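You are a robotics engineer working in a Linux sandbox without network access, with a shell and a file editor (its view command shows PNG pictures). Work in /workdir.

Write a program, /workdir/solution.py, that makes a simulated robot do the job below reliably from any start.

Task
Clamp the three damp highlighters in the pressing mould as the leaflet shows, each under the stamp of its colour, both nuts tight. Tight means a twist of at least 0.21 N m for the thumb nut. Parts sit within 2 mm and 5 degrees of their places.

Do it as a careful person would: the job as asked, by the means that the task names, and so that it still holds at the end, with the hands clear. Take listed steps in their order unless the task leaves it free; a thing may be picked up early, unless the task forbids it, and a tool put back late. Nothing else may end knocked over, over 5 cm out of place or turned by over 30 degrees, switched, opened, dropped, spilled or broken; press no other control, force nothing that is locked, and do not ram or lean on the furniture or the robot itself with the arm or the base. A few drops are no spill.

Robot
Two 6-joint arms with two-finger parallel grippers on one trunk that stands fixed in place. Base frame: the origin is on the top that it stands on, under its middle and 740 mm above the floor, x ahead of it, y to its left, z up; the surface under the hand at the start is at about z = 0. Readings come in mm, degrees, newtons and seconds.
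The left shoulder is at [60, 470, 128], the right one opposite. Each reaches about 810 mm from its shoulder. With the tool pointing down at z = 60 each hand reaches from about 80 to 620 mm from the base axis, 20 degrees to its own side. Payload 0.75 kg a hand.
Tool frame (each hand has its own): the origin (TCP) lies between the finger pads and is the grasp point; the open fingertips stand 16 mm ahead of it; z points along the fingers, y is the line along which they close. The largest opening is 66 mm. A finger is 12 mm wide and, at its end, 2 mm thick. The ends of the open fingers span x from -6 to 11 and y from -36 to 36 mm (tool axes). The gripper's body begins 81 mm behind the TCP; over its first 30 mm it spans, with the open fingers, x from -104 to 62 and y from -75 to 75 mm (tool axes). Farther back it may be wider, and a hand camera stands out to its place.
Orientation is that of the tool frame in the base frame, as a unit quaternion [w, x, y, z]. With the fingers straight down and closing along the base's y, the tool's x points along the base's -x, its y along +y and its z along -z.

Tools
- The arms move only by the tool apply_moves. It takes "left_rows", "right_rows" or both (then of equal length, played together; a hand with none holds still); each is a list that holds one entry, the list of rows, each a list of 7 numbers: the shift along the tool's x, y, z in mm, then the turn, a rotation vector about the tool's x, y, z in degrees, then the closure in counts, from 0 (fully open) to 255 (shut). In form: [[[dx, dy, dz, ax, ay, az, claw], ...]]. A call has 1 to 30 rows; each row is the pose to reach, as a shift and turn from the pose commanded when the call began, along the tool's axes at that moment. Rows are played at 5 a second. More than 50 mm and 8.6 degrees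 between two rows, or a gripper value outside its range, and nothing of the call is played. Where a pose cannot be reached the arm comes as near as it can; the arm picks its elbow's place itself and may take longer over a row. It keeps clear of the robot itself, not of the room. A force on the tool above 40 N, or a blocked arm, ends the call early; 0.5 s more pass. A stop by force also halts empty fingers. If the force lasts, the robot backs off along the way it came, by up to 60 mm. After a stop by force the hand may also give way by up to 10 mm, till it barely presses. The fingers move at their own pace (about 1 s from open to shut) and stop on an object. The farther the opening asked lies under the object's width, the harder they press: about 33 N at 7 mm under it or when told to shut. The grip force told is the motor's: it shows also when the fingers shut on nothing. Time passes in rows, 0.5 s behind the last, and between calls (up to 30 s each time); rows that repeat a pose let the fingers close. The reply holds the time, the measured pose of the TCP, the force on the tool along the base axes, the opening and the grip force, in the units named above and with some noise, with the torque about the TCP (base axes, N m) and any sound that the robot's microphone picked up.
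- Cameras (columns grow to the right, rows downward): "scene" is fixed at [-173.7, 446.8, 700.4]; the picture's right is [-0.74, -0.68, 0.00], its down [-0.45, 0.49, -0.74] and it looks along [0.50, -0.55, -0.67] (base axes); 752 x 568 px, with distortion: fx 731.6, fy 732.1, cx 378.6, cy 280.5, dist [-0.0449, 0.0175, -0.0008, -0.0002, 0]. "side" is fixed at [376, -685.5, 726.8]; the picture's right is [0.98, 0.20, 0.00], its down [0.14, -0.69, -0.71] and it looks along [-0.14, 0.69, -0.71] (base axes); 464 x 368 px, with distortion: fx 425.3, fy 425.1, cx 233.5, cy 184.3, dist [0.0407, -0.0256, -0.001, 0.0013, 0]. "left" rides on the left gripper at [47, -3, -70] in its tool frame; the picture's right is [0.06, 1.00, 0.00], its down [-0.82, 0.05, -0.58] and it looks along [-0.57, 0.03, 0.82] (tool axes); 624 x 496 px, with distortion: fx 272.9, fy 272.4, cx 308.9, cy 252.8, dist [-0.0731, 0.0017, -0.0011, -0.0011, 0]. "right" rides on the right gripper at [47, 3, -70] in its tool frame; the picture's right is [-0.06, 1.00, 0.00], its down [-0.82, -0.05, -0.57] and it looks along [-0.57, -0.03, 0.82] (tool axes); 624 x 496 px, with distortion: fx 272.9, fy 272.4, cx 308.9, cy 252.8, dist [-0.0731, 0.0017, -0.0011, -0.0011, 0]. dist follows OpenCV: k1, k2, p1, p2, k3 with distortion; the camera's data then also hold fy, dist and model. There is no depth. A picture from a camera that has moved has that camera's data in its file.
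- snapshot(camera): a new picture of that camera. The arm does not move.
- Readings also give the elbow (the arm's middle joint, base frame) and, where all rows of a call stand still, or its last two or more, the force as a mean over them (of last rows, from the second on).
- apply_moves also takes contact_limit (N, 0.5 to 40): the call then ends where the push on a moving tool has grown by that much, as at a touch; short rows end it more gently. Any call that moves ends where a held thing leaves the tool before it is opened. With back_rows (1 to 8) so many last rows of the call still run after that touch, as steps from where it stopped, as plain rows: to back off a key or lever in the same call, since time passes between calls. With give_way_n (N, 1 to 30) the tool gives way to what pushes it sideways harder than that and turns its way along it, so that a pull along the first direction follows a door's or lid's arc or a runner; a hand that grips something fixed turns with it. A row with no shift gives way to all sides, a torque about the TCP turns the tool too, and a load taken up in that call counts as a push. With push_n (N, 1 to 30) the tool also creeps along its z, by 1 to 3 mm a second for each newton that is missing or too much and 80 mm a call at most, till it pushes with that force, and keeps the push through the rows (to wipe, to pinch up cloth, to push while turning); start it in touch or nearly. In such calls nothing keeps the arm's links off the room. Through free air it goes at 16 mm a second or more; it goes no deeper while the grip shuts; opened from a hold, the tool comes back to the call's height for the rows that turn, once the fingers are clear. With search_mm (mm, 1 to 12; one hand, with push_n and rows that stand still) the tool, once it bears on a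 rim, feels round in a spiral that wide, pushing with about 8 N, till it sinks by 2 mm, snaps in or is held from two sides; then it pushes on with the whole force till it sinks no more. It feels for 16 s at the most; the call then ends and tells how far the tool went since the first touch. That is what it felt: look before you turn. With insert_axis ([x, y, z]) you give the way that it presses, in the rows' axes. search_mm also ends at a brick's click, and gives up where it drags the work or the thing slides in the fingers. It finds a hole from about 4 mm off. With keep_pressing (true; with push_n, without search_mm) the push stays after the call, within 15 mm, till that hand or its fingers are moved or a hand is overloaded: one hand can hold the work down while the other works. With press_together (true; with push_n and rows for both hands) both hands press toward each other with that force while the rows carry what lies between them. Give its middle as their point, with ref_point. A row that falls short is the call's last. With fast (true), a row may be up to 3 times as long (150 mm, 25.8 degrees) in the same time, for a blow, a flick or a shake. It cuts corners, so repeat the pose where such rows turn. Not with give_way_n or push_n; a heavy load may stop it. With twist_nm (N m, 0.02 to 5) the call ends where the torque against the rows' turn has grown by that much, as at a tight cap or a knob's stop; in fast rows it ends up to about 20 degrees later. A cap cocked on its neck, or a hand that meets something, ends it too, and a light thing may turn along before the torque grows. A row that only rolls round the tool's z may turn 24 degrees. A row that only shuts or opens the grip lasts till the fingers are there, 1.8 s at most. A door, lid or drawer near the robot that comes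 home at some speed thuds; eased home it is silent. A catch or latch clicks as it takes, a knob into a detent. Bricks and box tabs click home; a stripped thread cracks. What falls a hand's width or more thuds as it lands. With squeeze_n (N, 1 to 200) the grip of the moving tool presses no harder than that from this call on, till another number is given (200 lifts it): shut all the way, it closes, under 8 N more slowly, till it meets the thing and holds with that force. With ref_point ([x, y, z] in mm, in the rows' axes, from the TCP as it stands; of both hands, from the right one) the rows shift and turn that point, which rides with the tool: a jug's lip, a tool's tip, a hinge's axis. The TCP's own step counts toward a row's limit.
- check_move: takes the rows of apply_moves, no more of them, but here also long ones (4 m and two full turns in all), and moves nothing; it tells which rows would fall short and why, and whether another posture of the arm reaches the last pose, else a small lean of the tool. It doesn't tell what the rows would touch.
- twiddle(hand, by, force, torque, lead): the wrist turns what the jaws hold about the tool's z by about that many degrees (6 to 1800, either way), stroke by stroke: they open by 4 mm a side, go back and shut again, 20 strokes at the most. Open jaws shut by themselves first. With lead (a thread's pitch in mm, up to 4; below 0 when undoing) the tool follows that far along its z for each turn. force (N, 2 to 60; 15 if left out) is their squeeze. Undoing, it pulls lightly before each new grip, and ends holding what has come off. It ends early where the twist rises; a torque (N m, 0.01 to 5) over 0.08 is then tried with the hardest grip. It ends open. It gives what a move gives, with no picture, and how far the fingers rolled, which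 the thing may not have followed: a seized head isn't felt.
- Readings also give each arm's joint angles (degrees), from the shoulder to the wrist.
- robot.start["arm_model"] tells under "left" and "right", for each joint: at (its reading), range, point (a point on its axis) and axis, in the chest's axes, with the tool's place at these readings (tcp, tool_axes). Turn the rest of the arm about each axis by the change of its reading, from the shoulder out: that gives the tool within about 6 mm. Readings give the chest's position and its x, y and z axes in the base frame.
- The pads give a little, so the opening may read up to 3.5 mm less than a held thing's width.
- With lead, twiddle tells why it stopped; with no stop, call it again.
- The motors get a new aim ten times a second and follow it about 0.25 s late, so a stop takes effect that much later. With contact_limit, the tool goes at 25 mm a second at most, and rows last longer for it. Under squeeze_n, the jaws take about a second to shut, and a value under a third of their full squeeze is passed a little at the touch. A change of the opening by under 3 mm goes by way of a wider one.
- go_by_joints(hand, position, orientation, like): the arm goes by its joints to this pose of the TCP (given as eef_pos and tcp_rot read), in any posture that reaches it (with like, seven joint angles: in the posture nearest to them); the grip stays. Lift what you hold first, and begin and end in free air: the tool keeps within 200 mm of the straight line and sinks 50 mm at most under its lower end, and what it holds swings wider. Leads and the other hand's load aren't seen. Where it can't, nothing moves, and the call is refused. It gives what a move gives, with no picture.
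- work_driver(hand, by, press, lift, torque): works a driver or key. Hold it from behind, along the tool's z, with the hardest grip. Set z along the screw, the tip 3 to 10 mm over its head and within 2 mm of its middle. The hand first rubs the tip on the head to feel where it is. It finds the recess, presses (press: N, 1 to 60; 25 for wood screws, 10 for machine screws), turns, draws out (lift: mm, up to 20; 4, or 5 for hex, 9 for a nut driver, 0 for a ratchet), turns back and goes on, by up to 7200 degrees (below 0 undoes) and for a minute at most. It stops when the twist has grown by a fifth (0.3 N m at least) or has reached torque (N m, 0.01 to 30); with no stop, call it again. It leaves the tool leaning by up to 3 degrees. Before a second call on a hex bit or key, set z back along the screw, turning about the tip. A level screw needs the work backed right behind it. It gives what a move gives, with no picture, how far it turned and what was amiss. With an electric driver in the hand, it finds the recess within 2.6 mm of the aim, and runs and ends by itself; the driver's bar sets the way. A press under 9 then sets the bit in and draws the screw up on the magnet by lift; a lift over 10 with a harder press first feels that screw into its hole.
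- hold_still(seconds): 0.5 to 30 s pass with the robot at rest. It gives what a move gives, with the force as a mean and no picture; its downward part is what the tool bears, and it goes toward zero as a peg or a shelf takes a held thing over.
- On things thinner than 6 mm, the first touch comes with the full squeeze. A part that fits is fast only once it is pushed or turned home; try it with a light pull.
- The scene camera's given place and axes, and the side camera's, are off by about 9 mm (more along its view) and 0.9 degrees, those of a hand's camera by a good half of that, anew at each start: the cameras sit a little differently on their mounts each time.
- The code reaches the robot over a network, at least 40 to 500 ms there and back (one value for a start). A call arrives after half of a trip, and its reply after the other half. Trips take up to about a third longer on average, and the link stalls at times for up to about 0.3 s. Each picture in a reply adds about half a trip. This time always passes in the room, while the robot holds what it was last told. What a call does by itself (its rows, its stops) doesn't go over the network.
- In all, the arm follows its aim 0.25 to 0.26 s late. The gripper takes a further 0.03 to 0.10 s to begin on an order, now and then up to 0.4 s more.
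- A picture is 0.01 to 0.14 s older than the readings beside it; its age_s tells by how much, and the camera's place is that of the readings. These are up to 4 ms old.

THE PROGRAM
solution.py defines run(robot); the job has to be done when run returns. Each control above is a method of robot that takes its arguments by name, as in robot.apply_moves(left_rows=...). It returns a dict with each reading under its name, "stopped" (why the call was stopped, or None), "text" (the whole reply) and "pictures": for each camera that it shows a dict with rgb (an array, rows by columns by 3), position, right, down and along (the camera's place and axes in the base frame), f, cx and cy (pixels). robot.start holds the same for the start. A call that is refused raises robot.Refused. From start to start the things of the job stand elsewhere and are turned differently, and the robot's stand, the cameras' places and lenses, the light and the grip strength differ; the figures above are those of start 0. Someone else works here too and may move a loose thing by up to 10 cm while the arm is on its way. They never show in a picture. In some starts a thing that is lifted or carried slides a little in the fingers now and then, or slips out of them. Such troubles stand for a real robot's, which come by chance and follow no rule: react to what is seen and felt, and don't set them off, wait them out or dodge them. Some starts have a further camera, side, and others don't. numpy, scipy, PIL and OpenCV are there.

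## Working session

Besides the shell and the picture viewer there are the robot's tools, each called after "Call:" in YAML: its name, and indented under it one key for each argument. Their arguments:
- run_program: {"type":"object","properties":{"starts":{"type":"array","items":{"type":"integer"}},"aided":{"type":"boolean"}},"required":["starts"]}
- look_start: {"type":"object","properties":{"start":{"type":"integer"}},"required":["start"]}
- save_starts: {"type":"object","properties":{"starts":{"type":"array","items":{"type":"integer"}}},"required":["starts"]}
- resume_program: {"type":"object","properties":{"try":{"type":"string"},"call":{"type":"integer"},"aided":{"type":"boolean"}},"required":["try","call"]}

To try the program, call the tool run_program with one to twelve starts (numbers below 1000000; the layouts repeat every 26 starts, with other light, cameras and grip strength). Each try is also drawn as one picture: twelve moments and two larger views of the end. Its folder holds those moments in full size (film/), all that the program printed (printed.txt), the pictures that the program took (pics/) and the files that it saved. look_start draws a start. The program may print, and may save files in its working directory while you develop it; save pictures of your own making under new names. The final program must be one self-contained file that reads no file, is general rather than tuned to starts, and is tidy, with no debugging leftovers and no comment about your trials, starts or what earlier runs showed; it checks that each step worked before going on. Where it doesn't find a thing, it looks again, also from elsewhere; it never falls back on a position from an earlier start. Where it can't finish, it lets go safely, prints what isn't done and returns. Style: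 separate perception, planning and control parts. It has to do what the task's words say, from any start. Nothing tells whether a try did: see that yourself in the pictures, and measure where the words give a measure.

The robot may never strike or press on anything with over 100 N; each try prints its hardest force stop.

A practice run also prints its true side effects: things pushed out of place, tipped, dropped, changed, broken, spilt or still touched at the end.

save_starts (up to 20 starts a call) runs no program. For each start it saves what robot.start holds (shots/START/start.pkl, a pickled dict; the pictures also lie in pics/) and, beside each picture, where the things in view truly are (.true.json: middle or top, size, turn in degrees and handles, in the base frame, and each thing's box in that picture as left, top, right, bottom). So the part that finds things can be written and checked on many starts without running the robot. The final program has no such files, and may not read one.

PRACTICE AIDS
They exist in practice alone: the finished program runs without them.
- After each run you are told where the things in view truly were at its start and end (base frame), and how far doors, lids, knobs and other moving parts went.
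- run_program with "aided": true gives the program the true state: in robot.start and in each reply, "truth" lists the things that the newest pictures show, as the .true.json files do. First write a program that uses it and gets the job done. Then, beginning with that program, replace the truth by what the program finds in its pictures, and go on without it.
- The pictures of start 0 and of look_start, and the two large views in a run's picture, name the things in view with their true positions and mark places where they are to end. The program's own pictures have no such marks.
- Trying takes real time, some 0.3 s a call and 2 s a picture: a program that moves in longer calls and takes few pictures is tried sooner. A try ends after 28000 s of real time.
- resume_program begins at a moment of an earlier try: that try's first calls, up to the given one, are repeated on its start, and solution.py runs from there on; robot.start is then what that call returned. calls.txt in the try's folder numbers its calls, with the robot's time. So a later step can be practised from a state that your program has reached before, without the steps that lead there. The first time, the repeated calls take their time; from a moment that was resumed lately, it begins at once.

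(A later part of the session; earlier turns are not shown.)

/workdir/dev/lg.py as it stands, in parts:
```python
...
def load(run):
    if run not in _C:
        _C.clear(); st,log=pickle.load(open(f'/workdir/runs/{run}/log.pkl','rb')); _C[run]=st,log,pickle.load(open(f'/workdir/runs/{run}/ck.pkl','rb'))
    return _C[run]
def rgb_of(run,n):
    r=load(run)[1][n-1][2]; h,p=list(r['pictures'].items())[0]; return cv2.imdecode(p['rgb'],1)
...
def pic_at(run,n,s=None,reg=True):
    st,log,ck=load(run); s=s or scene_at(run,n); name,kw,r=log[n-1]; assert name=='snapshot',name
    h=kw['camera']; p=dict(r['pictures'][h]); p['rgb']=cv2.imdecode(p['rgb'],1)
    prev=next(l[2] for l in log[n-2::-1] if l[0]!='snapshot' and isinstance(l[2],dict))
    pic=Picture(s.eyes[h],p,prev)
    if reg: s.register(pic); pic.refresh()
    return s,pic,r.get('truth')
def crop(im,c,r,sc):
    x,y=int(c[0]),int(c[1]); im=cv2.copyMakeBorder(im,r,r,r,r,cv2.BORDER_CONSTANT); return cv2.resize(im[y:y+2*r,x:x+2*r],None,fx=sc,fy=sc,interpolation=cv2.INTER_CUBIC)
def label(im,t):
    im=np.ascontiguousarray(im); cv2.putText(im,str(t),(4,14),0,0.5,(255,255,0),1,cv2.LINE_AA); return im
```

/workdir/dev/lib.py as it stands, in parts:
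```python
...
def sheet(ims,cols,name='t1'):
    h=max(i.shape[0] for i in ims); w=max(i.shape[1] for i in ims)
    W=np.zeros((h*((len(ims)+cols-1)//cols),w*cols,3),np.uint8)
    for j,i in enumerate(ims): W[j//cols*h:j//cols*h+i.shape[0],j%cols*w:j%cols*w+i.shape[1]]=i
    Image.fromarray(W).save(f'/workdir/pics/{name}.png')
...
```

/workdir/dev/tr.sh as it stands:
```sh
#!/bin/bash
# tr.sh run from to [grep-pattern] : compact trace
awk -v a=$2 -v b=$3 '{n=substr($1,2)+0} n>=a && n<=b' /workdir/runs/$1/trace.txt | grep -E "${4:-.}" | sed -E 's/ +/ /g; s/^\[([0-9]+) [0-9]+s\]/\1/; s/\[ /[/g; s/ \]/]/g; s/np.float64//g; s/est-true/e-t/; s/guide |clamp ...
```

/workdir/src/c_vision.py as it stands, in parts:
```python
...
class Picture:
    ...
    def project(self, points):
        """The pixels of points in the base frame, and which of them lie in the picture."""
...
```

```bash
cd /workdir && W=220 dev/tr.sh 032_start208 305 360; echo; W=220 dev/tr.sh 032_start212 105 150
```

```text
305 move right 2 [226. -5.7 40.9] err [-0.7 -1.8 -2.6 0.2 -0. -0.] F [0.2, -0.1, -4.2]
306 held bar 1.00 [-2.4 0.1 -19.1] yaw -0.0 tilt [0.1 0.1] w 25.80 | e-t [3.3 1.3 -0.5] ttilt 0 tz [19.0, 30.0]
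307 reply apply_moves None | heard: thud
307 DROP at row 6 12 [271.6 -8.8 115.8]
307 move right 11 [299.1 -6.7 117.2] err [-27.5 -2.1 -1.4 0.1 -0.1 -0.3] F [-3.2, -5.4, -1.0]
307 SETBACK DEV DROP
309 move right 2 [272.1 -9.1 130.] err [1.1 1.6 1.4 0.2 0.1 -0.1] F [-1.8, -2.4, -2.1]
310 move right 8 [264.9 -25.7 165.] err [2.7 2. -4.5 -0.6 0.2 0.3] F [3.5, 6.5, 1.4]
311 LANDED bar [([231.0, -11.0, 13.0], 0)]
311 find bar (False,) [235. -10.6 9.2] yaw 89.9 tilt [0.5 -0.4] | e-t [4.1 0.4 1.2] ttilt 0 tz [8.0, 18.0]
311 choose bar right lean 0 spot None
313 move right 7 [235.2 -7.7 104.1] err [-0.9 -0.2 0.1 0.3 -0. -0.3] F [1.0, 2.0, 2.7]
314 reloc bar 1.00 [235. -10.7 7.9] yaw 89.9 tilt [0. 0.1] | e-t [4. 0.3 -0.1] ttilt 0 tz [8.0, 18.0]
315 move right 3 [235. -7.6 51.7] err [-1.1 1. 0.6 0.1 0.2 -0.2] F [0.8, 1.3, 1.6]
316 reloc bar 1.00 [234.9 -10.5 7.7] yaw 89.9 tilt [0. 0.] | e-t [3.9 0.5 -0.3] ttilt 0 tz [8.0, 18.0]
317 move right 3 [234.9 -7.5 42.5] err [-1.4 0.2 -0.7 0.1 0.3 0.1] F [-0.7, 0.9, 1.1]
318 move right 3 [234.9 -7.5 31.7] err [-0.3 0.1 9.1 0.2 -0.2 -0.5] F [-3.4, -3.8, 19.7]
319 nudge right True err [-0.4 0.2 11.1] [0.1 -0.2 -0.5] F [-4.1, -9.5, 17.0]
320 nudge right True err [-0.4 0.3 11.] [0.1 -0.4 -0.7] F [-4.0, -9.5, 15.5]
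321 nudge right True err [-0.2 0.6 10.9] [0.1 -0.5 -0.7] F [-3.2, -7.1, 17.2]
322 nudge right True err [-0.2 0.9 10.7] [0.1 -0.7 -0.7] F [-3.3, -6.3, 18.2]
323 nudge right True err [-0.2 1.1 10.6] [0.2 -0.8 -0.7] F [-2.4, -4.4, 17.1]
324 nudge right True err [-0. 1.1 10.7] [0. -0.9 -0.7] F [-3.4, -8.4, 14.4]
325 nudge right True err [-0. 1.3 10.6] [0. -0.9 -0.7] F [-2.7, -6.6, 14.8]
326 nudge right True err [0.2 1.7 10.5] [-0.1 -1.1 -0.5] F [-4.0, -9.8, 15.0]
327 nudge right True err [0.3 1.8 10.4] [-0.5 -1.3 -0.4] F [-3.8, -10.0, 13.2]
328 nudge right True err [0.4 2. 10.3] [-0.5 -1.4 -0.4] F [-4.1, -8.2, 14.6]
328 UNSETTLED [2.1 10.3] 0.90 0.90
328 SETBACK the bar was missed
330 move right 11 [234.9 -5.2 130.] err [-0.8 -0.4 -1.1 -0. 0.2 -0.4] F [0.0, 0.0, -2.7]
331 move right 7 [227.2 -24.4 165.] err [0.1 -0.2 -0.1 -0.1 -0. 0.1] F [2.8, 6.8, 0.8]
332 find bar (False,) [234.7 -10.4 7.5] yaw 89.9 tilt [4.9 -0.1] | e-t [4.1 0.6 -0.5] ttilt 0 tz [8.0, 18.0]
332 choose bar right lean 0 spot None
334 move right 7 [236.3 -7.5 102.2] err [0.7 -0.3 -0.9 0.1 -0. -0.1] F [-0.9, 1.1, 2.0]
335 reloc bar 1.00 [235. -10.5 8.] yaw 89.9 tilt [-0. 0.1] | e-t [4. 0.5 0.] ttilt 0 tz [8.0, 18.0]
336 move right 4 [235. -7.5 51.8] err [-0.2 0.7 -0.9 -0. -0. -0.] F [1.0, 0.8, 2.1]
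337 reloc bar 1.00 [234.9 -10.2 7.6] yaw 89.9 tilt [0.1 0.1] | e-t [3.9 0.8 -0.4] ttilt 0 tz [8.0, 18.0]
338 move right 2 [234.9 -7.1 42.4] err [-1.7 1.1 0.4 0. 0.2 -0.1] F [0.9, 0.0, 2.1]
339 nudge right False err [-0.6 0.6 0.2] [-0.1 -0. 0.1] F [0.1, -0.2, -1.4]
340 move right 4 [234.9 -7.1 31.6] err [0.2 0.6 9.1 0.2 -0.3 -0.7] F [-3.4, -4.1, 19.8]
341 nudge right True err [0.1 0.8 11.1] [0.1 -0.2 -0.7] F [-3.4, -6.2, 17.4]
342 nudge right True err [0.3 0.9 11.1] [0. -0.3 -0.7] F [-2.8, -6.3, 17.5]
343 nudge right True err [0.1 0.8 11.1] [-0. -0.2 -0.6] F [-2.9, -6.1, 15.8]
344 nudge right True err [0.2 0.8 11.1] [-0. -0.2 -0.6] F [-2.9, -5.9, 18.3]
345 nudge right True err [0.2 1. 11.1] [-0. -0.2 -0.6] F [-2.6, -6.5, 18.2]
346 nudge right True err [0.1 1.6 11.2] [-0.1 -0.1 -0.6] F [-3.0, -7.0, 14.0]
347 nudge right True err [0.3 1.7 11.2] [-0.3 -0.1 -0.6] F [-3.1, -4.5, 16.8]
348 nudge right True err [0.4 2. 11.2] [-0.3 -0.3 -0.4] F [-3.5, -8.0, 13.7]
349 nudge right True err [0.4 2. 11.1] [-0.4 -0.4 -0.4] F [-3.9, -7.5, 13.3]
350 nudge right True err [0.7 2.1 10.7] [-0.8 -0.4 -0.3] F [-3.7, -9.2, 13.3]
350 UNSETTLED [2.3 10.7] 0.90 0.90
350 SETBACK the bar was missed
352 move right 11 [235.5 -4.8 130.] err [-0.8 -0.6 -1.4 0.1 0.1 -0.2] F [0.1, 0.3, -2.5]
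353 move right 7 [227.7 -24.1 165.] err [-0.4 -0.4 0.9 0.1 0.1 -0.] F [2.3, 5.5, 1.2]
354 find bar (False,) [234.6 -10.5 7.8] yaw 89.9 tilt [5.6 -0.3] | e-t [3.1 -0.5 -0.2] ttilt 0 tz [8.0, 18.0]
354 choose bar right lean 0 spot None
356 move right 7 [236.5 -7.6 102.5] err [0.4 -0.3 0.7 -0. 0. -0.1] F [-0.2, 1.9, 2.2]
357 reloc bar 1.00 [235. -10.3 8.] yaw 89.9 tilt [-0. 0.1] | e-t [3. -0.3 0.] ttilt 0 tz [8.0, 18.0]
358 move right 4 [235. -7.2 51.8] err [1.2 -1.2 0.8 0. -0.1 -0.1] F [0.9, 2.1, 2.1]
359 reloc bar 1.00 [234.9 -10.1 7.7] yaw 89.9 tilt [0. 0.] | e-t [2.9 -0.1 -0.3] ttilt 0 tz [8.0, 18.0]
360 move right 3 [234.9 -7.1 42.5] err [-0.1 0.2 0.6 -0.1 -0.1 -0.2] F [0.3, 1.6, 1.3]

105 DROP at row 10 16 [326.7 -5.2 117.2]
105 move left 15 [298.3 -12.7 117.6] err [28.4 7.4 -0.4 0.1 -0. -0.1] F [5.7, -8.9, 1.4]
105 SETBACK DEV DROP
107 move left 2 [326.2 -5. 130.] err [-1.5 0.7 -1.1 -0.2 0. 0.] F [-0.1, 1.5, -2.3]
108 move left 8 [314.9 13.1 165.] err [-1. 0.6 12.2 -1. -0.9 0.4] F [4.1, -6.8, 1.6]
109 LANDED plate [([370.0, 11.0, 14.0], 0)]
109 find plate (False,) [373.2 13.1 8.8] yaw 90.9 tilt [-0.4 0.3] | e-t [3.2 2.1 0.8] ttilt 0 tz [8.0, 20.0]
109 choose plate left lean 0 spot None
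111 move left 9 [373.1 10.2 105.7] err [-0.7 1.3 9. -0.6 -0.5 0.3] F [2.2, -2.7, 2.0]
112 reloc plate 1.00 [373.1 12.8 8.4] yaw -89.1 tilt [-0. 0.3] | e-t [3.1 1.8 0.4] ttilt 0 tz [8.0, 20.0]
113 move left 4 [373.1 9.9 54.2] err [-1.2 1. 2.1 -0.6 -0. -0.3] F [2.3, -2.7, 2.2]
114 reloc plate 1.00 [373.2 12.8 8.2] yaw -89.1 tilt [-0.1 0.2] | e-t [3.2 1.9 0.2] ttilt 0 tz [8.0, 20.0]
115 move left 3 [373.2 9.9 45.] err [-0.8 -0.8 2.9 -0.6 -0.2 -0.4] F [-4.1, 5.9, -0.9]
116 move left 5 [373.2 9.9 32.2] err [-1.1 -1.5 9.5 -0.7 -0.2 -0.4] F [-3.8, 5.2, 12.7]
117 nudge left True err [-0.9 -1.9 11.5] [-0.7 -0.4 -0.6] F [-5.3, 7.6, 12.1]
118 nudge left True err [-0.6 -2.2 11.6] [-0.7 -0.6 -0.7] F [-3.4, 5.5, 12.6]
119 nudge left True err [-0.4 -2.2 11.6] [-0.6 -0.7 -0.5] F [-1.7, 1.0, 17.4]
120 nudge left True err [-0.5 -2.4 11.6] [-0.5 -0.8 -0.5] F [-6.2, 10.3, 9.8]
121 nudge left True err [-0.5 -2.6 11.7] [-0.4 -0.9 -0.7] F [-1.4, 1.4, 16.6]
122 nudge left True err [-0.4 -2.7 11.8] [-0.3 -1.1 -0.7] F [-6.9, 8.9, 10.9]
123 nudge left True err [-0.3 -2.7 11.9] [-0.2 -1.3 -0.4] F [-7.4, 10.5, 11.6]
124 nudge left True err [-0.3 -2.8 12.] [0.2 -1.6 -0.6] F [-6.8, 9.1, 10.2]
125 nudge left True err [-0. -3.1 12.2] [0.2 -1.8 -0.8] F [-3.7, 4.9, 11.8]
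126 nudge left True err [-0.2 -2.7 12.2] [0.4 -1.9 -0.2] F [-1.4, 3.5, 10.6]
126 UNSETTLED [2.7 12.2] 0.90 0.90
126 SETBACK the plate was missed
128 move left 11 [372.5 7.1 130.] err [0.9 0.3 -0.2 -0.2 -0.3 -0.] F [-5.7, 8.4, -3.0]
129 move left 9 [362.2 23.9 165.] err [-0.5 -0.2 0.8 -0.2 -0.1 -0.2] F [5.6, -9.5, 2.4]
130 find plate (False,) [373.3 13.1 8.6] yaw 90.9 tilt [-1.2 0.3] | e-t [3.1 2.1 0.6] ttilt 0 tz [8.0, 20.0]
130 choose plate left lean 0 spot None
132 move left 9 [372.9 10.2 105.4] err [-1.3 -0.5 -0.2 -0.1 -0.1 0.2] F [1.8, -1.8, 1.7]
133 reloc plate 1.00 [373.2 12.9 8.3] yaw -89.1 tilt [-0. 0.2] | e-t [3.2 1.9 0.3] ttilt 0 tz [8.0, 20.0]
134 move left 3 [373.2 10. 54.2] err [-0. 0.9 -0.5 0. 0.1 -0.] F [0.8, -2.0, 1.5]
135 reloc plate 1.00 [373.3 12.8 8.2] yaw -89.1 tilt [-0.1 0.1] | e-t [3.3 1.8 0.2] ttilt 0 tz [8.0, 20.0]
136 move left 2 [373.3 9.8 45.] err [0.2 1. -0.5 0.1 0.1 0.] F [1.7, -2.2, 2.8]
137 move left 4 [373.3 9.8 32.2] err [0.3 1.1 8.9 -0.2 -0.1 -0.2] F [1.6, 1.2, 18.1]
138 nudge left True err [0.7 0.4 10.7] [-0.5 0.2 -0.2] F [-6.8, 10.8, 12.3]
139 nudge left True err [0.8 -0.2 10.9] [-0.5 0.2 -0.2] F [-2.4, 5.4, 14.9]
140 nudge left True err [0.9 -0.5 10.9] [-0.5 0.2 -0.3] F [-0.6, 2.2, 19.4]
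141 nudge left True err [1. -0.7 10.8] [-0.5 0.2 -0.3] F [0.7, 1.8, 17.0]
142 nudge left True err [1.1 -0.7 10.9] [-0.5 0.3 -0.2] F [-6.0, 10.5, 11.3]
143 nudge left True err [1.2 -0.8 10.8] [-0.8 0.5 0.] F [-2.6, 3.5, 10.5]
144 nudge left True err [1.1 -0.8 10.8] [-0.7 0.6 -0.2] F [-2.0, 4.7, 13.0]
145 nudge left True err [1.1 -0.9 10.7] [-0.7 0.6 -0.2] F [-1.7, 3.8, 14.2]
146 nudge left True err [1.2 -1. 10.7] [-0.8 0.6 -0.2] F [-5.4, 9.5, 11.0]
147 nudge left True err [1.3 -1. 10.6] [-0.8 0.8 -0.3] F [-5.4, 11.6, 11.8]
147 UNSETTLED [1.7 10.6] 0.90 0.90
147 SETBACK the plate was missed
149 move left 11 [374.9 8.9 130.] err [-0.4 -1.3 -1.7 -0.1 -0.1 0.1] F [-6.5, 8.8, -3.8]
150 move left 9 [363.2 24.2 165.] err [-1.4 -0.1 -0.8 0.4 0.4 0.] F [-5.0, 7.9, -3.9]
```

```bash
cd /workdir && P='LANDED|find|reloc|choose|SETBACK|FAILED|held'; W=170 dev/tr.sh 032_start206 612 660 "$P" | head -24; echo; W=170 dev/tr.sh 032_start208 543 720 "$P" | head -60; echo; W=170 dev/tr.sh 032_start200 86 130 "$P" | head -16
```

```text
615 LANDED nut [([298.0, 82.0, 87.0], 0), ([363.0, -101.0, 19.0], 33)]
615 find nut (False,) [362.5 -108.3 7.6] yaw 0.0 tilt [0. 2.4] | e-t [-0.5 -6.9 -3.] ttilt 33 tz [1.0, 37.0]
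615 choose nut right lean 0 spot None
618 reloc nut 0.63 [360.7 -108.1 7.8] yaw 150.0 tilt [-0.1 0.1] | e-t [-2.4 -7.1 -2.7] ttilt 33 tz [1.0, 37.0]
618 find nut (False,) None 
618 find nut (True,) None 
618 find nut (True,) None 
618 find nut (True,) None 
618 find nut (True,) None 
618 SETBACK the nut is not where it was
622 find nut (False,) [364.4 -103.2 1.2] yaw -0.3 tilt [-3. -9.1] | e-t [1. -3.6 -9.4] ttilt 33 tz [1.0, 37.0]
622 choose nut right lean 0 spot None
625 reloc nut 0.82 [358.2 -100.7 -1.] yaw 150.0 tilt [1.1 -10.8] | e-t [-4.7 -1.3 -11.7] ttilt 33 tz [1.0, 37.0]
627 reloc nut 0.55 [361.6 -101.1 7.] yaw 165.1 tilt [-5.1 -16.7] | e-t [-2.2 -2.6 -3.9] ttilt 33 tz [1.0, 37.0]
627 SETBACK the nut has moved
631 find nut (False,) [364.4 -102.9 -0.1] yaw -0.1 tilt [-1.4 -8.7] | e-t [1.2 -3.2 -10.7] ttilt 33 tz [1.0, 37.0]
631 choose nut right lean 0 spot None
634 reloc nut 0.80 [357.5 -100.8 -1.] yaw 150.2 tilt [2.7 -10.7] | e-t [-5.1 -1.4 -11.6] ttilt 33 tz [1.0, 37.0]
636 reloc nut 0.83 [359.9 -97.8 10.8] yaw 154.5 tilt [2.1 -30.] | e-t [-2.8 -1.3 -0.9] ttilt 33 tz [1.0, 37.0]
648 SETBACK the nut was missed

546 LANDED nut [([103.0, -329.0, 9.0], 0), ([210.0, 64.0, 21.0], 44)]
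546 find nut (False,) None 
546 find nut (True,) None 
546 find nut (True,) None 
546 find nut (True,) None 
546 find nut (True,) None 
548 find nut (False,) [206.2 62.5 5.8] yaw -0.1 tilt [8.1 0.3] | e-t [-2.6 -1.5 -6.7] ttilt 44 tz [2.0, 40.0]
548 choose nut left lean 0 spot None
551 reloc nut 0.58 [208.5 62.9 8.] yaw -15.2 tilt [-0. 0.] | e-t [-1.5 -1.1 -4.5] ttilt 44 tz [2.0, 40.0]
551 find nut (False,) None 
551 find nut (True,) None 
551 find nut (True,) None 
551 find nut (True,) None 
551 find nut (True,) None 
551 SETBACK the nut is not where it was
555 find nut (False,) [209.1 60.2 7.1] yaw 0.3 tilt [-2.9 4.7] | e-t [-1.4 -3.1 -5.5] ttilt 44 tz [2.0, 40.0]
555 choose nut left lean 0 spot None
558 reloc nut 0.47 [208.8 62.3 8.] yaw -74.9 tilt [-0. 0.] | e-t [-1.2 -1.7 -4.5] ttilt 44 tz [2.0, 40.0]
558 find nut (False,) None 
558 find nut (True,) None 
558 find nut (True,) None 
558 find nut (True,) None 
558 find nut (True,) None 
558 SETBACK the nut is not where it was
560 FAILED the nut could not be seated
560 choose nut right lean 0 spot None
564 reloc nut 1.00 [106.5 -329.2 0.2] yaw 75.0 tilt [0.1 -0.1] | e-t [3.6 -0.2 -0.3] ttilt 0 tz [0.0, 17.0]
566 reloc nut 1.00 [106.6 -329.3 1.] yaw 75.0 tilt [0. 0.] | e-t [3.6 -0.3 0.5] ttilt 0 tz [0.0, 17.0]
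573 held nut 1.00 [0.4 -0.1 -21.4] yaw -0.3 tilt [-0.4 0.3] w 29.20 | e-t [2.9 0.5 1.] ttilt 0 tz [13.0, 30.0]
574 SETBACK DEV DROP
578 LANDED nut [([135.0, -263.0, 9.0], 0), ([210.0, 64.0, 21.0], 44)]
578 find nut (False,) [138.5 -264.6 0.3] yaw 0.0 tilt [-0.6 -1.6] | e-t [3.4 -1.8 -0.2] ttilt 0 tz [0.0, 17.0]
578 choose nut right lean 0 spot None
581 reloc nut 1.00 [139.1 -262.7 -0.] yaw 30.0 tilt [-0. 0.] | e-t [4.1 0.4 -0.5] ttilt 0 tz [0.0, 17.0]
583 reloc nut 0.87 [139. -262.8 0.9] yaw 30.0 tilt [-0.2 0.] | e-t [4. 0.2 0.4] ttilt 0 tz [0.0, 17.0]
590 held nut 0.76 [0.5 -0.1 -21.2] yaw -0.1 tilt [-0.2 -0.2] w 28.40 | e-t [4.2 0.3 0.4] ttilt 0 tz [12.0, 29.0]
591 SETBACK DEV DROP
595 LANDED nut [([210.0, -96.0, 21.0], 47), ([210.0, 64.0, 21.0], 44)]
595 find nut (False,) None 
595 find nut (True,) None 
595 find nut (True,) None 
595 find nut (True,) None 
595 find nut (True,) None 
597 find nut (False,) [210.3 -96. 8.6] yaw 0.0 tilt [-3.1 0.7] | e-t [-0.2 0.1 -3.9] ttilt 47 tz [0.0, 42.0]
597 choose nut right lean 0 spot None
600 reloc nut 0.44 [209. -95.8 7.9] yaw 75.0 tilt [0. -0.] | e-t [-1. 0.2 -4.6] ttilt 47 tz [0.0, 42.0]
600 find nut (False,) None 
600 find nut (True,) None 
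600 find nut (True,) None 
600 find nut (True,) None 
600 find nut (True,) None 
600 SETBACK the nut is not where it was
604 find nut (False,) None 
604 find nut (True,) None 
604 find nut (True,) None 
604 find nut (True,) None 
604 find nut (True,) None 
606 find nut (False,) None 
606 find nut (True,) None 
606 find nut (True,) None 

89 LANDED gold pan [([345.0, 44.0, 23.0], 34)]
89 find gold pan (False,) None 
89 find gold pan (True,) None 
89 find gold pan (True,) None 
89 find gold pan (True,) None 
89 find gold pan (True,) None 
91 find gold pan (False,) None 
91 find gold pan (True,) None 
91 find gold pan (True,) None 
91 find gold pan (True,) None 
91 find gold pan (True,) None 
93 find gold pan (False,) [345.1 40.6 11.3] yaw -0.1 tilt [2.7 3.5] | e-t [0.3 -3.2 -7.7] ttilt 34 tz [2.0, 44.0]
93 choose gold pan left lean 0 spot None
96 reloc gold pan 0.50 [345. 38.2 8.1] yaw -45.0 tilt [0. 0.1] | e-t [0. -5.8 -10.9] ttilt 34 tz [2.0, 44.0]
96 find gold pan (False,) None 
96 find gold pan (True,) None 
```

```bash
cd /workdir && cat dev/lib.py | head -60; cat > /tmp/v1.py <<'E'
exec(open('/workdir/dev/lg.py').read())
ims=[]
for run,n,nm in [('032_start200',89,'pan'),('032_start201',393,'plate'),('032_start205',492,'nut'),('032_start206',109,'plate'),('032_start206',441,'bar'),('032_start206',615,'nut'),('032_start207',581,'nut'),('032_start208',546,'nut'),('032_start208',595,'nut'),('032_start210',384,'plate'),('032_start211',374,'nut'),('032_start221',333,'plate')]:
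    st,log,ck=load(run)
    m=next(i+1 for i in range(n,len(log)) if log[i][0]=='snapshot')
    im=rgb_of(run,m)[60:400,100:524]
    ims.append(label(im,f'{run} {m} {nm}'))
rows=[np.hstack(ims[i:i+4]) for i in range(0,12,4)]
cv2.imwrite('/workdir/pics/fails1.png',np.vstack(rows)[...,::-1])
E
time python3 /tmp/v1.py
```

```text
import glob,pickle,time,sys,json,os
for _f in sorted(glob.glob('/workdir/src/*.py')): exec(compile(open(_f).read(),_f,'exec'))
from PIL import Image
np.set_printoptions(suppress=True,precision=2,linewidth=220)
def overlay(pic,things,others=(),sc=1.0,reach=3,gamma=True):
    im=np.clip(pic.rgb/pic.eye.grey*95,0,255).astype(np.uint8)
    im=cv2.resize(im,None,fx=sc,fy=sc,interpolation=cv2.INTER_CUBIC)
    for t in things:
        if t.pose is None: continue
        s=sight(pic,t,[o for o in others if o is not t and o.pose is not None],reach)
        for u,e in zip(pic.project(s.points)[0],s.errors):
            cv2.circle(im,tuple(np.round(((u+.5)*sc-.5)*16).astype(int)),14,(0,255,0) if abs(e)<1.2 else (255,255,0) if np.isfinite(e) else (255,0,0),-1,cv2.LINE_AA,4)
    return im
def sheet(ims,cols,name='t1'):
    h=max(i.shape[0] for i in ims); w=max(i.shape[1] for i in ims)
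    W=np.zeros((h*((len(ims)+cols-1)//cols),w*cols,3),np.uint8)
    for j,i in enumerate(ims): W[j//cols*h:j//cols*h+i.shape[0],j%cols*w:j%cols*w+i.shape[1]]=i
    Image.fromarray(W).save(f'/workdir/pics/{name}.png')
SURV=(1,2,6,13,15,21,23,24)
def survey(S):
    d=pickle.load(open(f'/workdir/runs/007_start{S}/survey.pkl','rb')); st=d['start']
    eyes={h:Eye(st,h) for h in('left','right')}
    pics=[Picture(eyes[h],st['pictures'][h],st) for h in('right','left')]+[Picture(eyes[l['hand']],l['pic'],l['read']) for l in d['log']]
    return st,eyes,pics
real	0m1.138s
user	0m0.920s
sys	0m0.300s
```

View /workdir/pics/fails1.png

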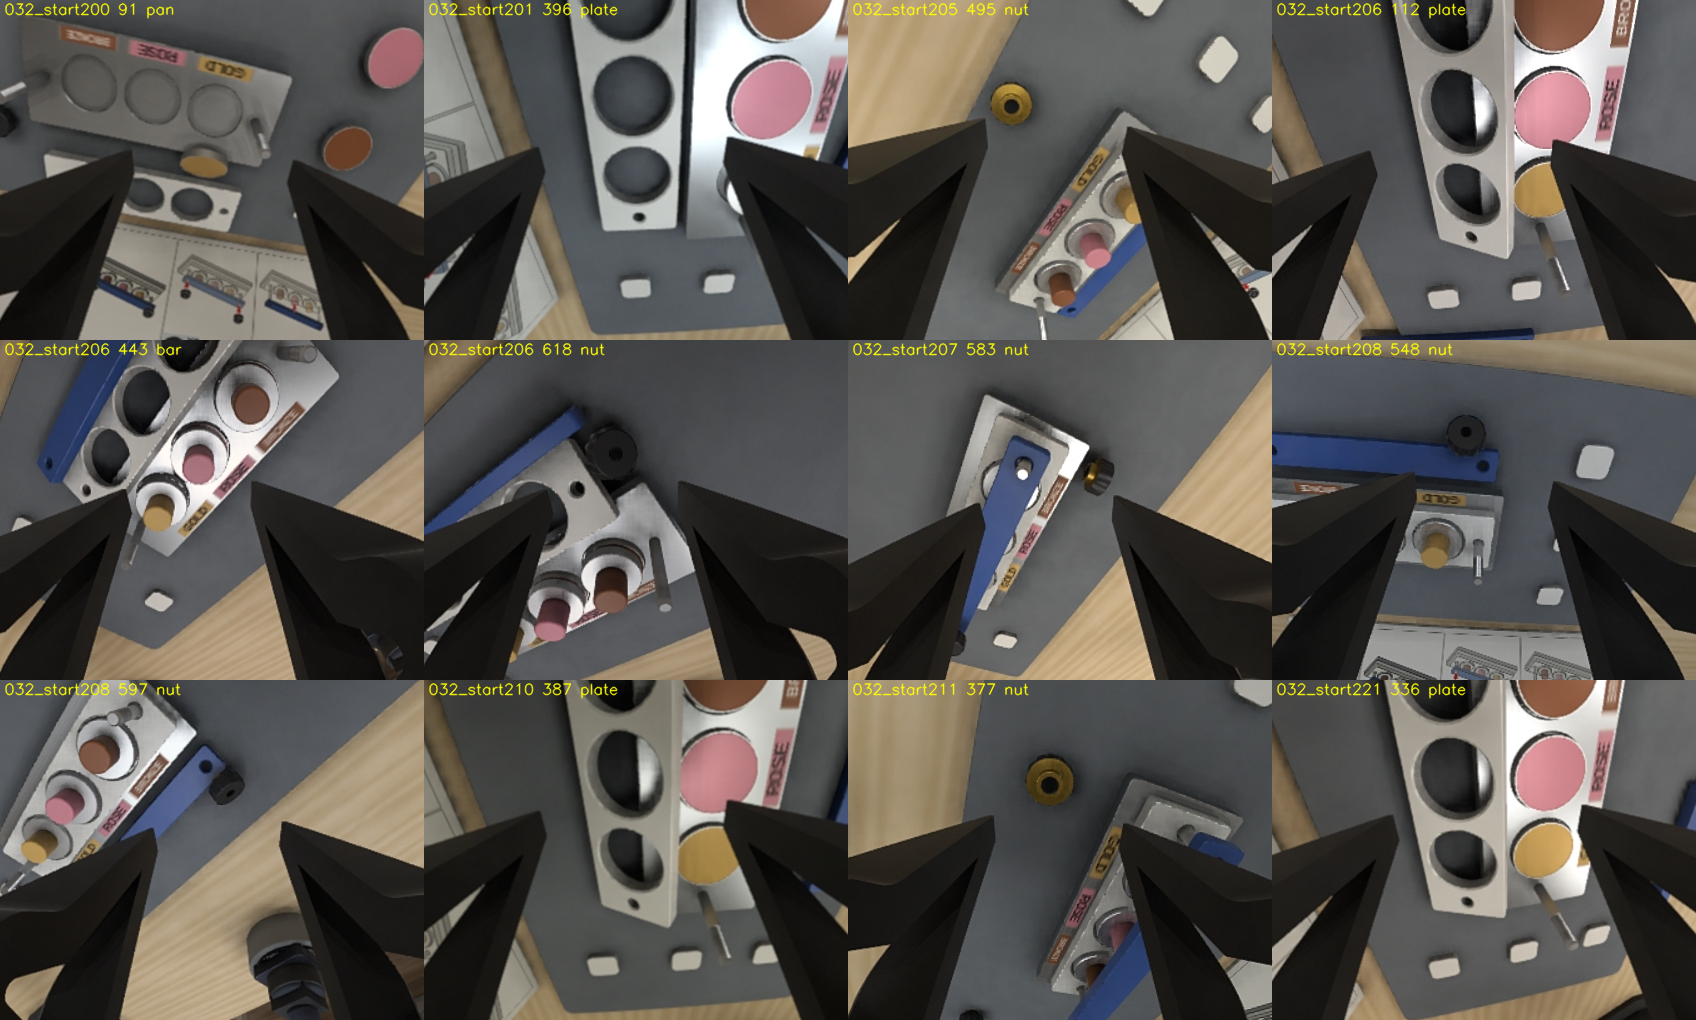

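```bash
cd /workdir && P='LANDED|find|reloc|choose|SETBACK|FAILED|held|UNSET'; W=150 dev/tr.sh 032_start206 109 175 "$P" | grep -v None | head -20; echo; W=150 dev/tr.sh 032_start210 384 430 "$P" | grep -v None| head -14; echo; W=150 dev/tr.sh 032_start221 333 380 "$P" | grep -v None| head -14; echo; W=150 dev/tr.sh 032_start210 388 404 | head -20; grep -h "slipped\|shifted" runs/02[456]*/printed.txt | sort | uniq -c
```

```text
109 LANDED plate [([344.0, -14.0, 27.0], 29)]
109 find plate (False,) [342.9 -15.3 6.] yaw 89.9 tilt [4.3 0.1] | e-t [-0.6 -1.3 -15.] ttilt 29 tz [8.0, 46.0]
112 reloc plate 0.88 [342. -13.9 7.8] yaw 89.9 tilt [0. 0.] | e-t [-2. 0.1 -13.2] ttilt 29 tz [8.0, 46.0]
114 reloc plate 0.89 [342.1 -13.7 7.2] yaw 90.0 tilt [0.3 0.1] | e-t [-1.9 0.3 -13.8] ttilt 29 tz [8.0, 46.0]
126 UNSETTLED [3.2 16.1] 0.90 0.90
126 SETBACK the plate was missed
130 find plate (False,) [341.6 -14.7 9.1] yaw 90.4 tilt [6.5 -1.3] | e-t [-1.7 -1.8 -12.] ttilt 29 tz [8.0, 46.0]
133 reloc plate 0.88 [342.3 -12.5 7.5] yaw 89.9 tilt [0.1 0.4] | e-t [-1.7 0.5 -13.5] ttilt 29 tz [8.0, 46.0]
135 reloc plate 0.89 [342.3 -12.3 7.3] yaw 89.9 tilt [0.1 0.2] | e-t [-1.7 0.7 -13.7] ttilt 29 tz [8.0, 46.0]
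147 UNSETTLED [3.3 16.4] 0.90 0.90
147 SETBACK the plate was missed
151 find plate (False,) [341.1 -12.5 11.3] yaw 88.9 tilt [0.1 3.] | e-t [-3.9 0.8 -9.7] ttilt 29 tz [8.0, 46.0]
154 reloc plate 0.88 [342.3 -13.9 7.9] yaw 90.0 tilt [-0. -0.] | e-t [-2.7 -0.9 -13.1] ttilt 29 tz [8.0, 46.0]
156 reloc plate 0.90 [342.4 -14.3 7.9] yaw 90.0 tilt [-0. -0.2] | e-t [-2.6 -1.4 -13.1] ttilt 29 tz [8.0, 46.0]
168 UNSETTLED [3.1 15.7] 0.90 0.90
168 SETBACK the plate was missed
172 find plate (False,) [341.9 -14.4 9.2] yaw 90.3 tilt [5.1 -1.1] | e-t [-2.5 -2.5 -11.8] ttilt 29 tz [8.0, 46.0]
175 reloc plate 0.90 [342.5 -13.4 8.1] yaw 90.0 tilt [-0. -0.] | e-t [-2.5 -1.4 -12.9] ttilt 29 tz [8.0, 46.0]

384 LANDED plate [([393.0, -63.0, 27.0], 31)]
384 find plate (False,) [387.7 -64.9 8.8] yaw 89.3 tilt [1.3 0.2] | e-t [-5.1 -1.8 -12.2] ttilt 31 tz [8.0, 47.0]
387 reloc plate 0.89 [388.3 -65.4 7.9] yaw 89.4 tilt [-0. -0.] | e-t [-4.7 -2.4 -13.1] ttilt 31 tz [8.0, 47.0]
389 reloc plate 0.89 [388.4 -65.3 7.7] yaw 89.5 tilt [-0. -0.2] | e-t [-4.6 -2.4 -13.3] ttilt 31 tz [8.0, 47.0]
401 UNSETTLED [3.9 16.] 0.90 0.90
401 SETBACK the plate was missed
405 find plate (False,) [387.7 -65.7 9.3] yaw 89.7 tilt [4.5 -0.9] | e-t [-4.8 -2.8 -11.8] ttilt 30 tz [8.0, 47.0]
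408 reloc plate 0.87 [388.4 -66.7 8.2] yaw 89.4 tilt [-0. -0.1] | e-t [-4.6 -3.7 -12.8] ttilt 30 tz [8.0, 47.0]
410 reloc plate 0.88 [388.3 -66.9 8.2] yaw 89.5 tilt [0.1 -0.3] | e-t [-4.6 -3.9 -12.8] ttilt 30 tz [8.0, 47.0]
422 UNSETTLED [3.3 15.7] 0.90 0.90
422 SETBACK the plate was missed
426 find plate (False,) [388.2 -65.6 8.4] yaw 89.9 tilt [4.1 -1.5] | e-t [-5.4 -3.8 -12.6] ttilt 30 tz [8.0, 47.0]
429 reloc plate 0.88 [388.6 -62.2 8.1] yaw 89.4 tilt [-0. -0.1] | e-t [-5.4 -0.2 -12.9] ttilt 30 tz [8.0, 47.0]

333 LANDED plate [([350.0, -13.0, 25.0], 156)]
333 find plate (False,) [343.7 -15.6 15.8] yaw 89.8 tilt [11.1 -0.5] | e-t [-5.1 -2.7 -3.3] ttilt 156 tz [8.0, 42.0]
336 reloc plate 1.00 [343.9 -14.3 19.9] yaw 89.7 tilt [22.9 0.] | e-t [-3.7 -1.3 0.4] ttilt 156 tz [8.0, 42.0]
336 SETBACK the plate lies out of this hand's reach
341 reloc plate 1.00 [343.9 -14.3 20.2] yaw 89.8 tilt [22.6 0.1] | e-t [-3.7 -1.3 0.7] ttilt 156 tz [8.0, 42.0]
343 reloc plate 0.94 [344. -14. 19.6] yaw 89.7 tilt [23.1 -0.1] | e-t [-3.6 -1. 0.1] ttilt 156 tz [8.0, 42.0]
354 SETBACK the plate was missed
358 find plate (False,) [343.2 -40. 8.7] yaw 89.6 tilt [-1.8 -1.3] | e-t [-13.9 -26.1 -21.3] ttilt 90 tz [8.0, 64.0]
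361 reloc plate 0.83 [339.9 -40.1 8.] yaw 89.3 tilt [-0. -0.1] | e-t [-17.1 -26.1 -22.] ttilt 90 tz [8.0, 64.0]
363 reloc plate 0.43 [339.9 -40.3 8.2] yaw 89.4 tilt [-0. -0.2] | e-t [-17.1 -26.3 -21.8] ttilt 90 tz [8.0, 64.0]
363 SETBACK the plate has moved
367 find plate (False,) [347.2 27. 6.8] yaw 90.0 tilt [0.3 -2.2] | e-t [-9.7 40.8 -23.2] ttilt 90 tz [8.0, 64.0]
371 reloc plate 0.78 [338.3 24.9 8.1] yaw -90.7 tilt [-0. 0.1] | e-t [-18.7 38.9 -21.9] ttilt 90 tz [8.0, 64.0]
373 reloc plate 0.41 [338.3 25.6 7.7] yaw -90.6 tilt [0. -0.] | e-t [-18.7 39.6 -22.3] ttilt 90 tz [8.0, 64.0]

388 move right 3 [388.4 -62.4 53.7] err [0.6 -1.2 -1.5 -0. -0.2 -0.2] F [0.5, 1.5, 1.7]
389 reloc plate 0.89 [388.4 -65.3 7.7] yaw 89.5 tilt [-0. -0.2] | e-t [-4.6 -2.4 -13.3] ttilt 31 tz [8.0, 47.0]
390 move right 2 [388.4 -62.4 44.5] err [1.6 0.3 2.1 0.2 -0.2 -0.1] F [1.7, -0.8, 8.3]
391 move right 5 [388.4 -62.4 31.7] err [2.1 0.9 14.9 1.1 -0.8 0.3] F [1.7, -2.2, 22.4]
392 nudge right True err [2.9 1.8 16.8] [1.3 -0.7 0.4] F [-2.5, -6.8, 18.0]
393 nudge right True err [3.1 1.9 16.6] [1.5 -0.5 0.1] F [-4.3, -8.4, 16.8]
394 nudge right True err [3.1 2.1 16.7] [1.7 -0.4 0.1] F [-4.4, -7.0, 15.8]
395 nudge right True err [3.2 2.1 16.4] [1.7 -0.1 -0.2] F [-0.7, -4.4, 17.6]
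396 nudge right True err [2.9 1.9 16.3] [1.8 0.1 -0.3] F [0.1, -2.5, 16.3]
397 nudge right True err [2.9 1.9 16.2] [1.9 0.2 -0.3] F [-0.2, -2.6, 15.5]
398 nudge right True err [3. 2.1 16.2] [2. 0.3 -0.2] F [-0.1, -4.0, 15.6]
399 nudge right True err [3.1 2.2 16.1] [2.1 0.4 -0.2] F [-0.1, -2.6, 15.8]
400 nudge right True err [3. 2.3 16.] [2.3 0.5 -0.2] F [-0.5, -2.4, 17.0]
401 nudge right True err [3.1 2.4 16.] [2.2 0.6 -0.2] F [1.0, -0.5, 18.6]
401 UNSETTLED [3.9 16.] 0.90 0.90
401 SETBACK the plate was missed
403 move right 10 [391.7 -60.6 130.] err [-0.8 0. -0.2 0.1 -0. -0.1] F [-1.3, -1.4, -2.6]
404 move right 10 [378.4 -76.2 165.] err [-1.1 0. -3.1 -0.3 0.1 0.1] F [5.2, 5.8, 1.1]
```

```bash
cd /workdir && cat > /tmp/v2.py <<'E'
exec(open('/workdir/dev/lg.py').read())
ims=[]
for run,n,k in [('032_start205',492,4),('032_start211',374,4),('032_start212',623,2),('032_start207',581,5)]:
    st,log,ck=load(run)
    ms=[i+1 for i in range(n-1,len(log)) if log[i][0]=='snapshot'][:k]
    for m in ms:
        s,pic,tr=pic_at(run,m)
        L=[x for x in tr if 'nut' in x['name'] and 'centre' in x and x.get('tilt',0)>60]
        if not L: continue
        c=np.array(L[0]['centre'],float); u=pic.project(c[None])[0][0]
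        print(run,m,L[0], np.round(pic.camera[:3,3]-c))
        ims.append(label(crop(pic.rgb,u,50,3),f'{run[-3:]} {m}'))
sheet(ims,5,'t1')
E
time python3 /tmp/v2.py | cut -c1-330
```

```text
032_start205 492 {'name': 'thumb nut', 'centre': [233.0, 56.0, 17.0], 'size': [30.0, 30.0, 17.0], 'yaw': 90.0, 'tilt': 180, 'foot_top_z': [8.0, 25.0]} [ 36.  72. 210.]
032_start205 495 {'name': 'thumb nut', 'centre': [233.0, 56.0, 17.0], 'size': [30.0, 30.0, 17.0], 'yaw': 90.0, 'tilt': 180, 'foot_top_z': [8.0, 25.0]} [-22.  35. 200.]
032_start205 500 {'name': 'thumb nut', 'centre': [233.0, 56.0, 17.0], 'size': [30.0, 30.0, 17.0], 'yaw': 90.0, 'tilt': 180, 'foot_top_z': [8.0, 25.0]} [-21.  36. 165.]
032_start205 505 {'name': 'thumb nut', 'centre': [233.0, 56.0, 17.0], 'size': [30.0, 30.0, 17.0], 'yaw': 90.0, 'tilt': 180, 'foot_top_z': [8.0, 25.0]} [ 20. -83. 153.]
032_start211 374 {'name': 'thumb nut', 'centre': [209.0, 76.0, 17.0], 'size': [30.0, 30.0, 17.0], 'yaw': 91.0, 'tilt': 180, 'foot_top_z': [8.0, 25.0]} [ 36.  56. 218.]
032_start211 377 {'name': 'thumb nut', 'centre': [209.0, 76.0, 17.0], 'size': [30.0, 30.0, 17.0], 'yaw': 91.0, 'tilt': 180, 'foot_top_z': [8.0, 25.0]} [-13.  46. 165.]
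032_start211 379 {'name': 'thumb nut', 'centre': [209.0, 76.0, 17.0], 'size': [30.0, 30.0, 17.0], 'yaw': 91.0, 'tilt': 180, 'foot_top_z': [8.0, 25.0]} [-17.  59. 127.]
032_start211 383 {'name': 'thumb nut', 'centre': [209.0, 76.0, 17.0], 'size': [30.0, 30.0, 17.0], 'yaw': 91.0, 'tilt': 180, 'foot_top_z': [8.0, 25.0]} [-29.  67. 219.]
032_start212 623 {'name': 'thumb nut', 'centre': [324.0, -159.0, 17.0], 'size': [30.0, 30.0, 17.0], 'yaw': -136.0, 'tilt': 180, 'foot_top_z': [8.0, 25.0]} [-33.  -2. 214.]
032_start212 626 {'name': 'thumb nut', 'centre': [324.0, -159.0, 17.0], 'size': [30.0, 30.0, 17.0], 'yaw': -136.0, 'tilt': 180, 'foot_top_z': [8.0, 25.0]} [-10. -41. 160.]
032_start207 581 {'name': 'thumb nut', 'centre': [287.0, -145.0, 23.0], 'size': [30.0, 30.0, 17.0], 'yaw': 90.0, 'tilt': 90, 'foot_top_z': [4.0, 42.0]} [-10. -47. 207.]
032_start207 583 {'name': 'thumb nut', 'centre': [287.0, -145.0, 23.0], 'size': [30.0, 30.0, 17.0], 'yaw': 90.0, 'tilt': 90, 'foot_top_z': [4.0, 42.0]} [ 72. -62. 207.]
032_start207 585 {'name': 'thumb nut', 'centre': [287.0, -145.0, 23.0], 'size': [30.0, 30.0, 17.0], 'yaw': 90.0, 'tilt': 90, 'foot_top_z': [4.0, 42.0]} [-27.  33. 210.]
032_start207 588 {'name': 'thumb nut', 'centre': [287.0, -145.0, 23.0], 'size': [30.0, 30.0, 17.0], 'yaw': 90.0, 'tilt': 90, 'foot_top_z': [4.0, 42.0]} [ -7. 316. 294.]Traceback (most recent call last):
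  File "/tmp/v2.py", line 12, in <module>
    ims.append(label(crop(pic.rgb,u,50,3),f'{run[-3:]} {m}'))
                     ~~~~^^^^^^^^^^^^^^^^
  File "<string>", line 23, in crop
cv2.error: OpenCV(4.12.0) /io/opencv/modules/imgproc/src/resize.cpp:4208: error: (-215:Assertion failed) !ssize.empty() in function 'resize'


real	0m1.308s
user	0m1.295s
sys	0m0.163s
```

```bash
cd /workdir && sed -i "s/('032_start207',581,5)/('032_start207',581,3),('031_start204',288,2),('031_start222',175,2),('031_start124',170,2),('031_start129',245,1)/; s/if 'nut' in x\['name'\]/if ('nut' in x['name'] or 'stamp' in x['name'])/; s/print(run,m,L\[0\].*/print(run,m,L[0]['name'],L[0]['centre'],L[0]['yaw'],L[0]['tilt'])/" /tmp/v2.py && python3 /tmp/v2.py | tail -8; grep -h "" runs/02[456]*/printed.txt | sort | uniq -c
```

```text
032_start207 585 thumb nut [287.0, -145.0, 23.0] 90.0 90
031_start204 288 bronze stamp [245.0, -77.0, 33.0] -72.0 71
031_start204 290 bronze stamp [245.0, -77.0, 33.0] -72.0 71
031_start222 175 gold stamp [213.0, 23.0, 25.0] -75.0 115
031_start222 177 gold stamp [213.0, 23.0, 25.0] -75.0 115
031_start124 170 gold stamp [377.0, -20.0, 25.0] 112.0 115
031_start124 172 gold stamp [377.0, -20.0, 25.0] 112.0 115
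031_start129 245 rose stamp [267.0, -54.0, 29.0] 70.0 91
     12 Done: the mould is clamped.
      1 bronze stamp  near side [-0.08  0.77] |0.77| fit 0.91  far side [0.19 1.2 ] |1.21| fit 0.85  both [0.   0.92] |0.92| fit 0.87
      1 calib True [292.09 -10.38   8.15] -91.69280435204621
      1 clamp bar  near side [-0.2 -0.1] |0.23| fit 0.99  far side [-0.57 -0.22] |0.61| fit 1.00  both [-0.69 -0.06] |0.69| fit 1.00
      1 gold stamp  near side [-0.69 -0.01] |0.69| fit 0.93  far side [-1.28 -0.16] |1.29| fit 0.95  both [-0.94 -0.15] |0.95| fit 0.90
      1 guide plate  near side [-0.55 -0.53] |0.77| fit 0.60  far side [ 1.2  -0.03] |1.20| fit 0.28  both [ 1.02 -0.29] |1.06| fit 0.00
      1 rose stamp  near side [-1.71  0.32] |1.74| fit 0.93  far side [-2.04  0.2 ] |2.05| fit 0.95  both [-1.83  0.24] |1.84| fit 0.92
      1 stopped in row 11 (right hand): the held thing left the tool; the commanded pose is now the measured one
      1 the clamp bar has moved
      1 the first nut has moved
      1 the gold stamp does not go in
      1 the rose stamp does not go in
```

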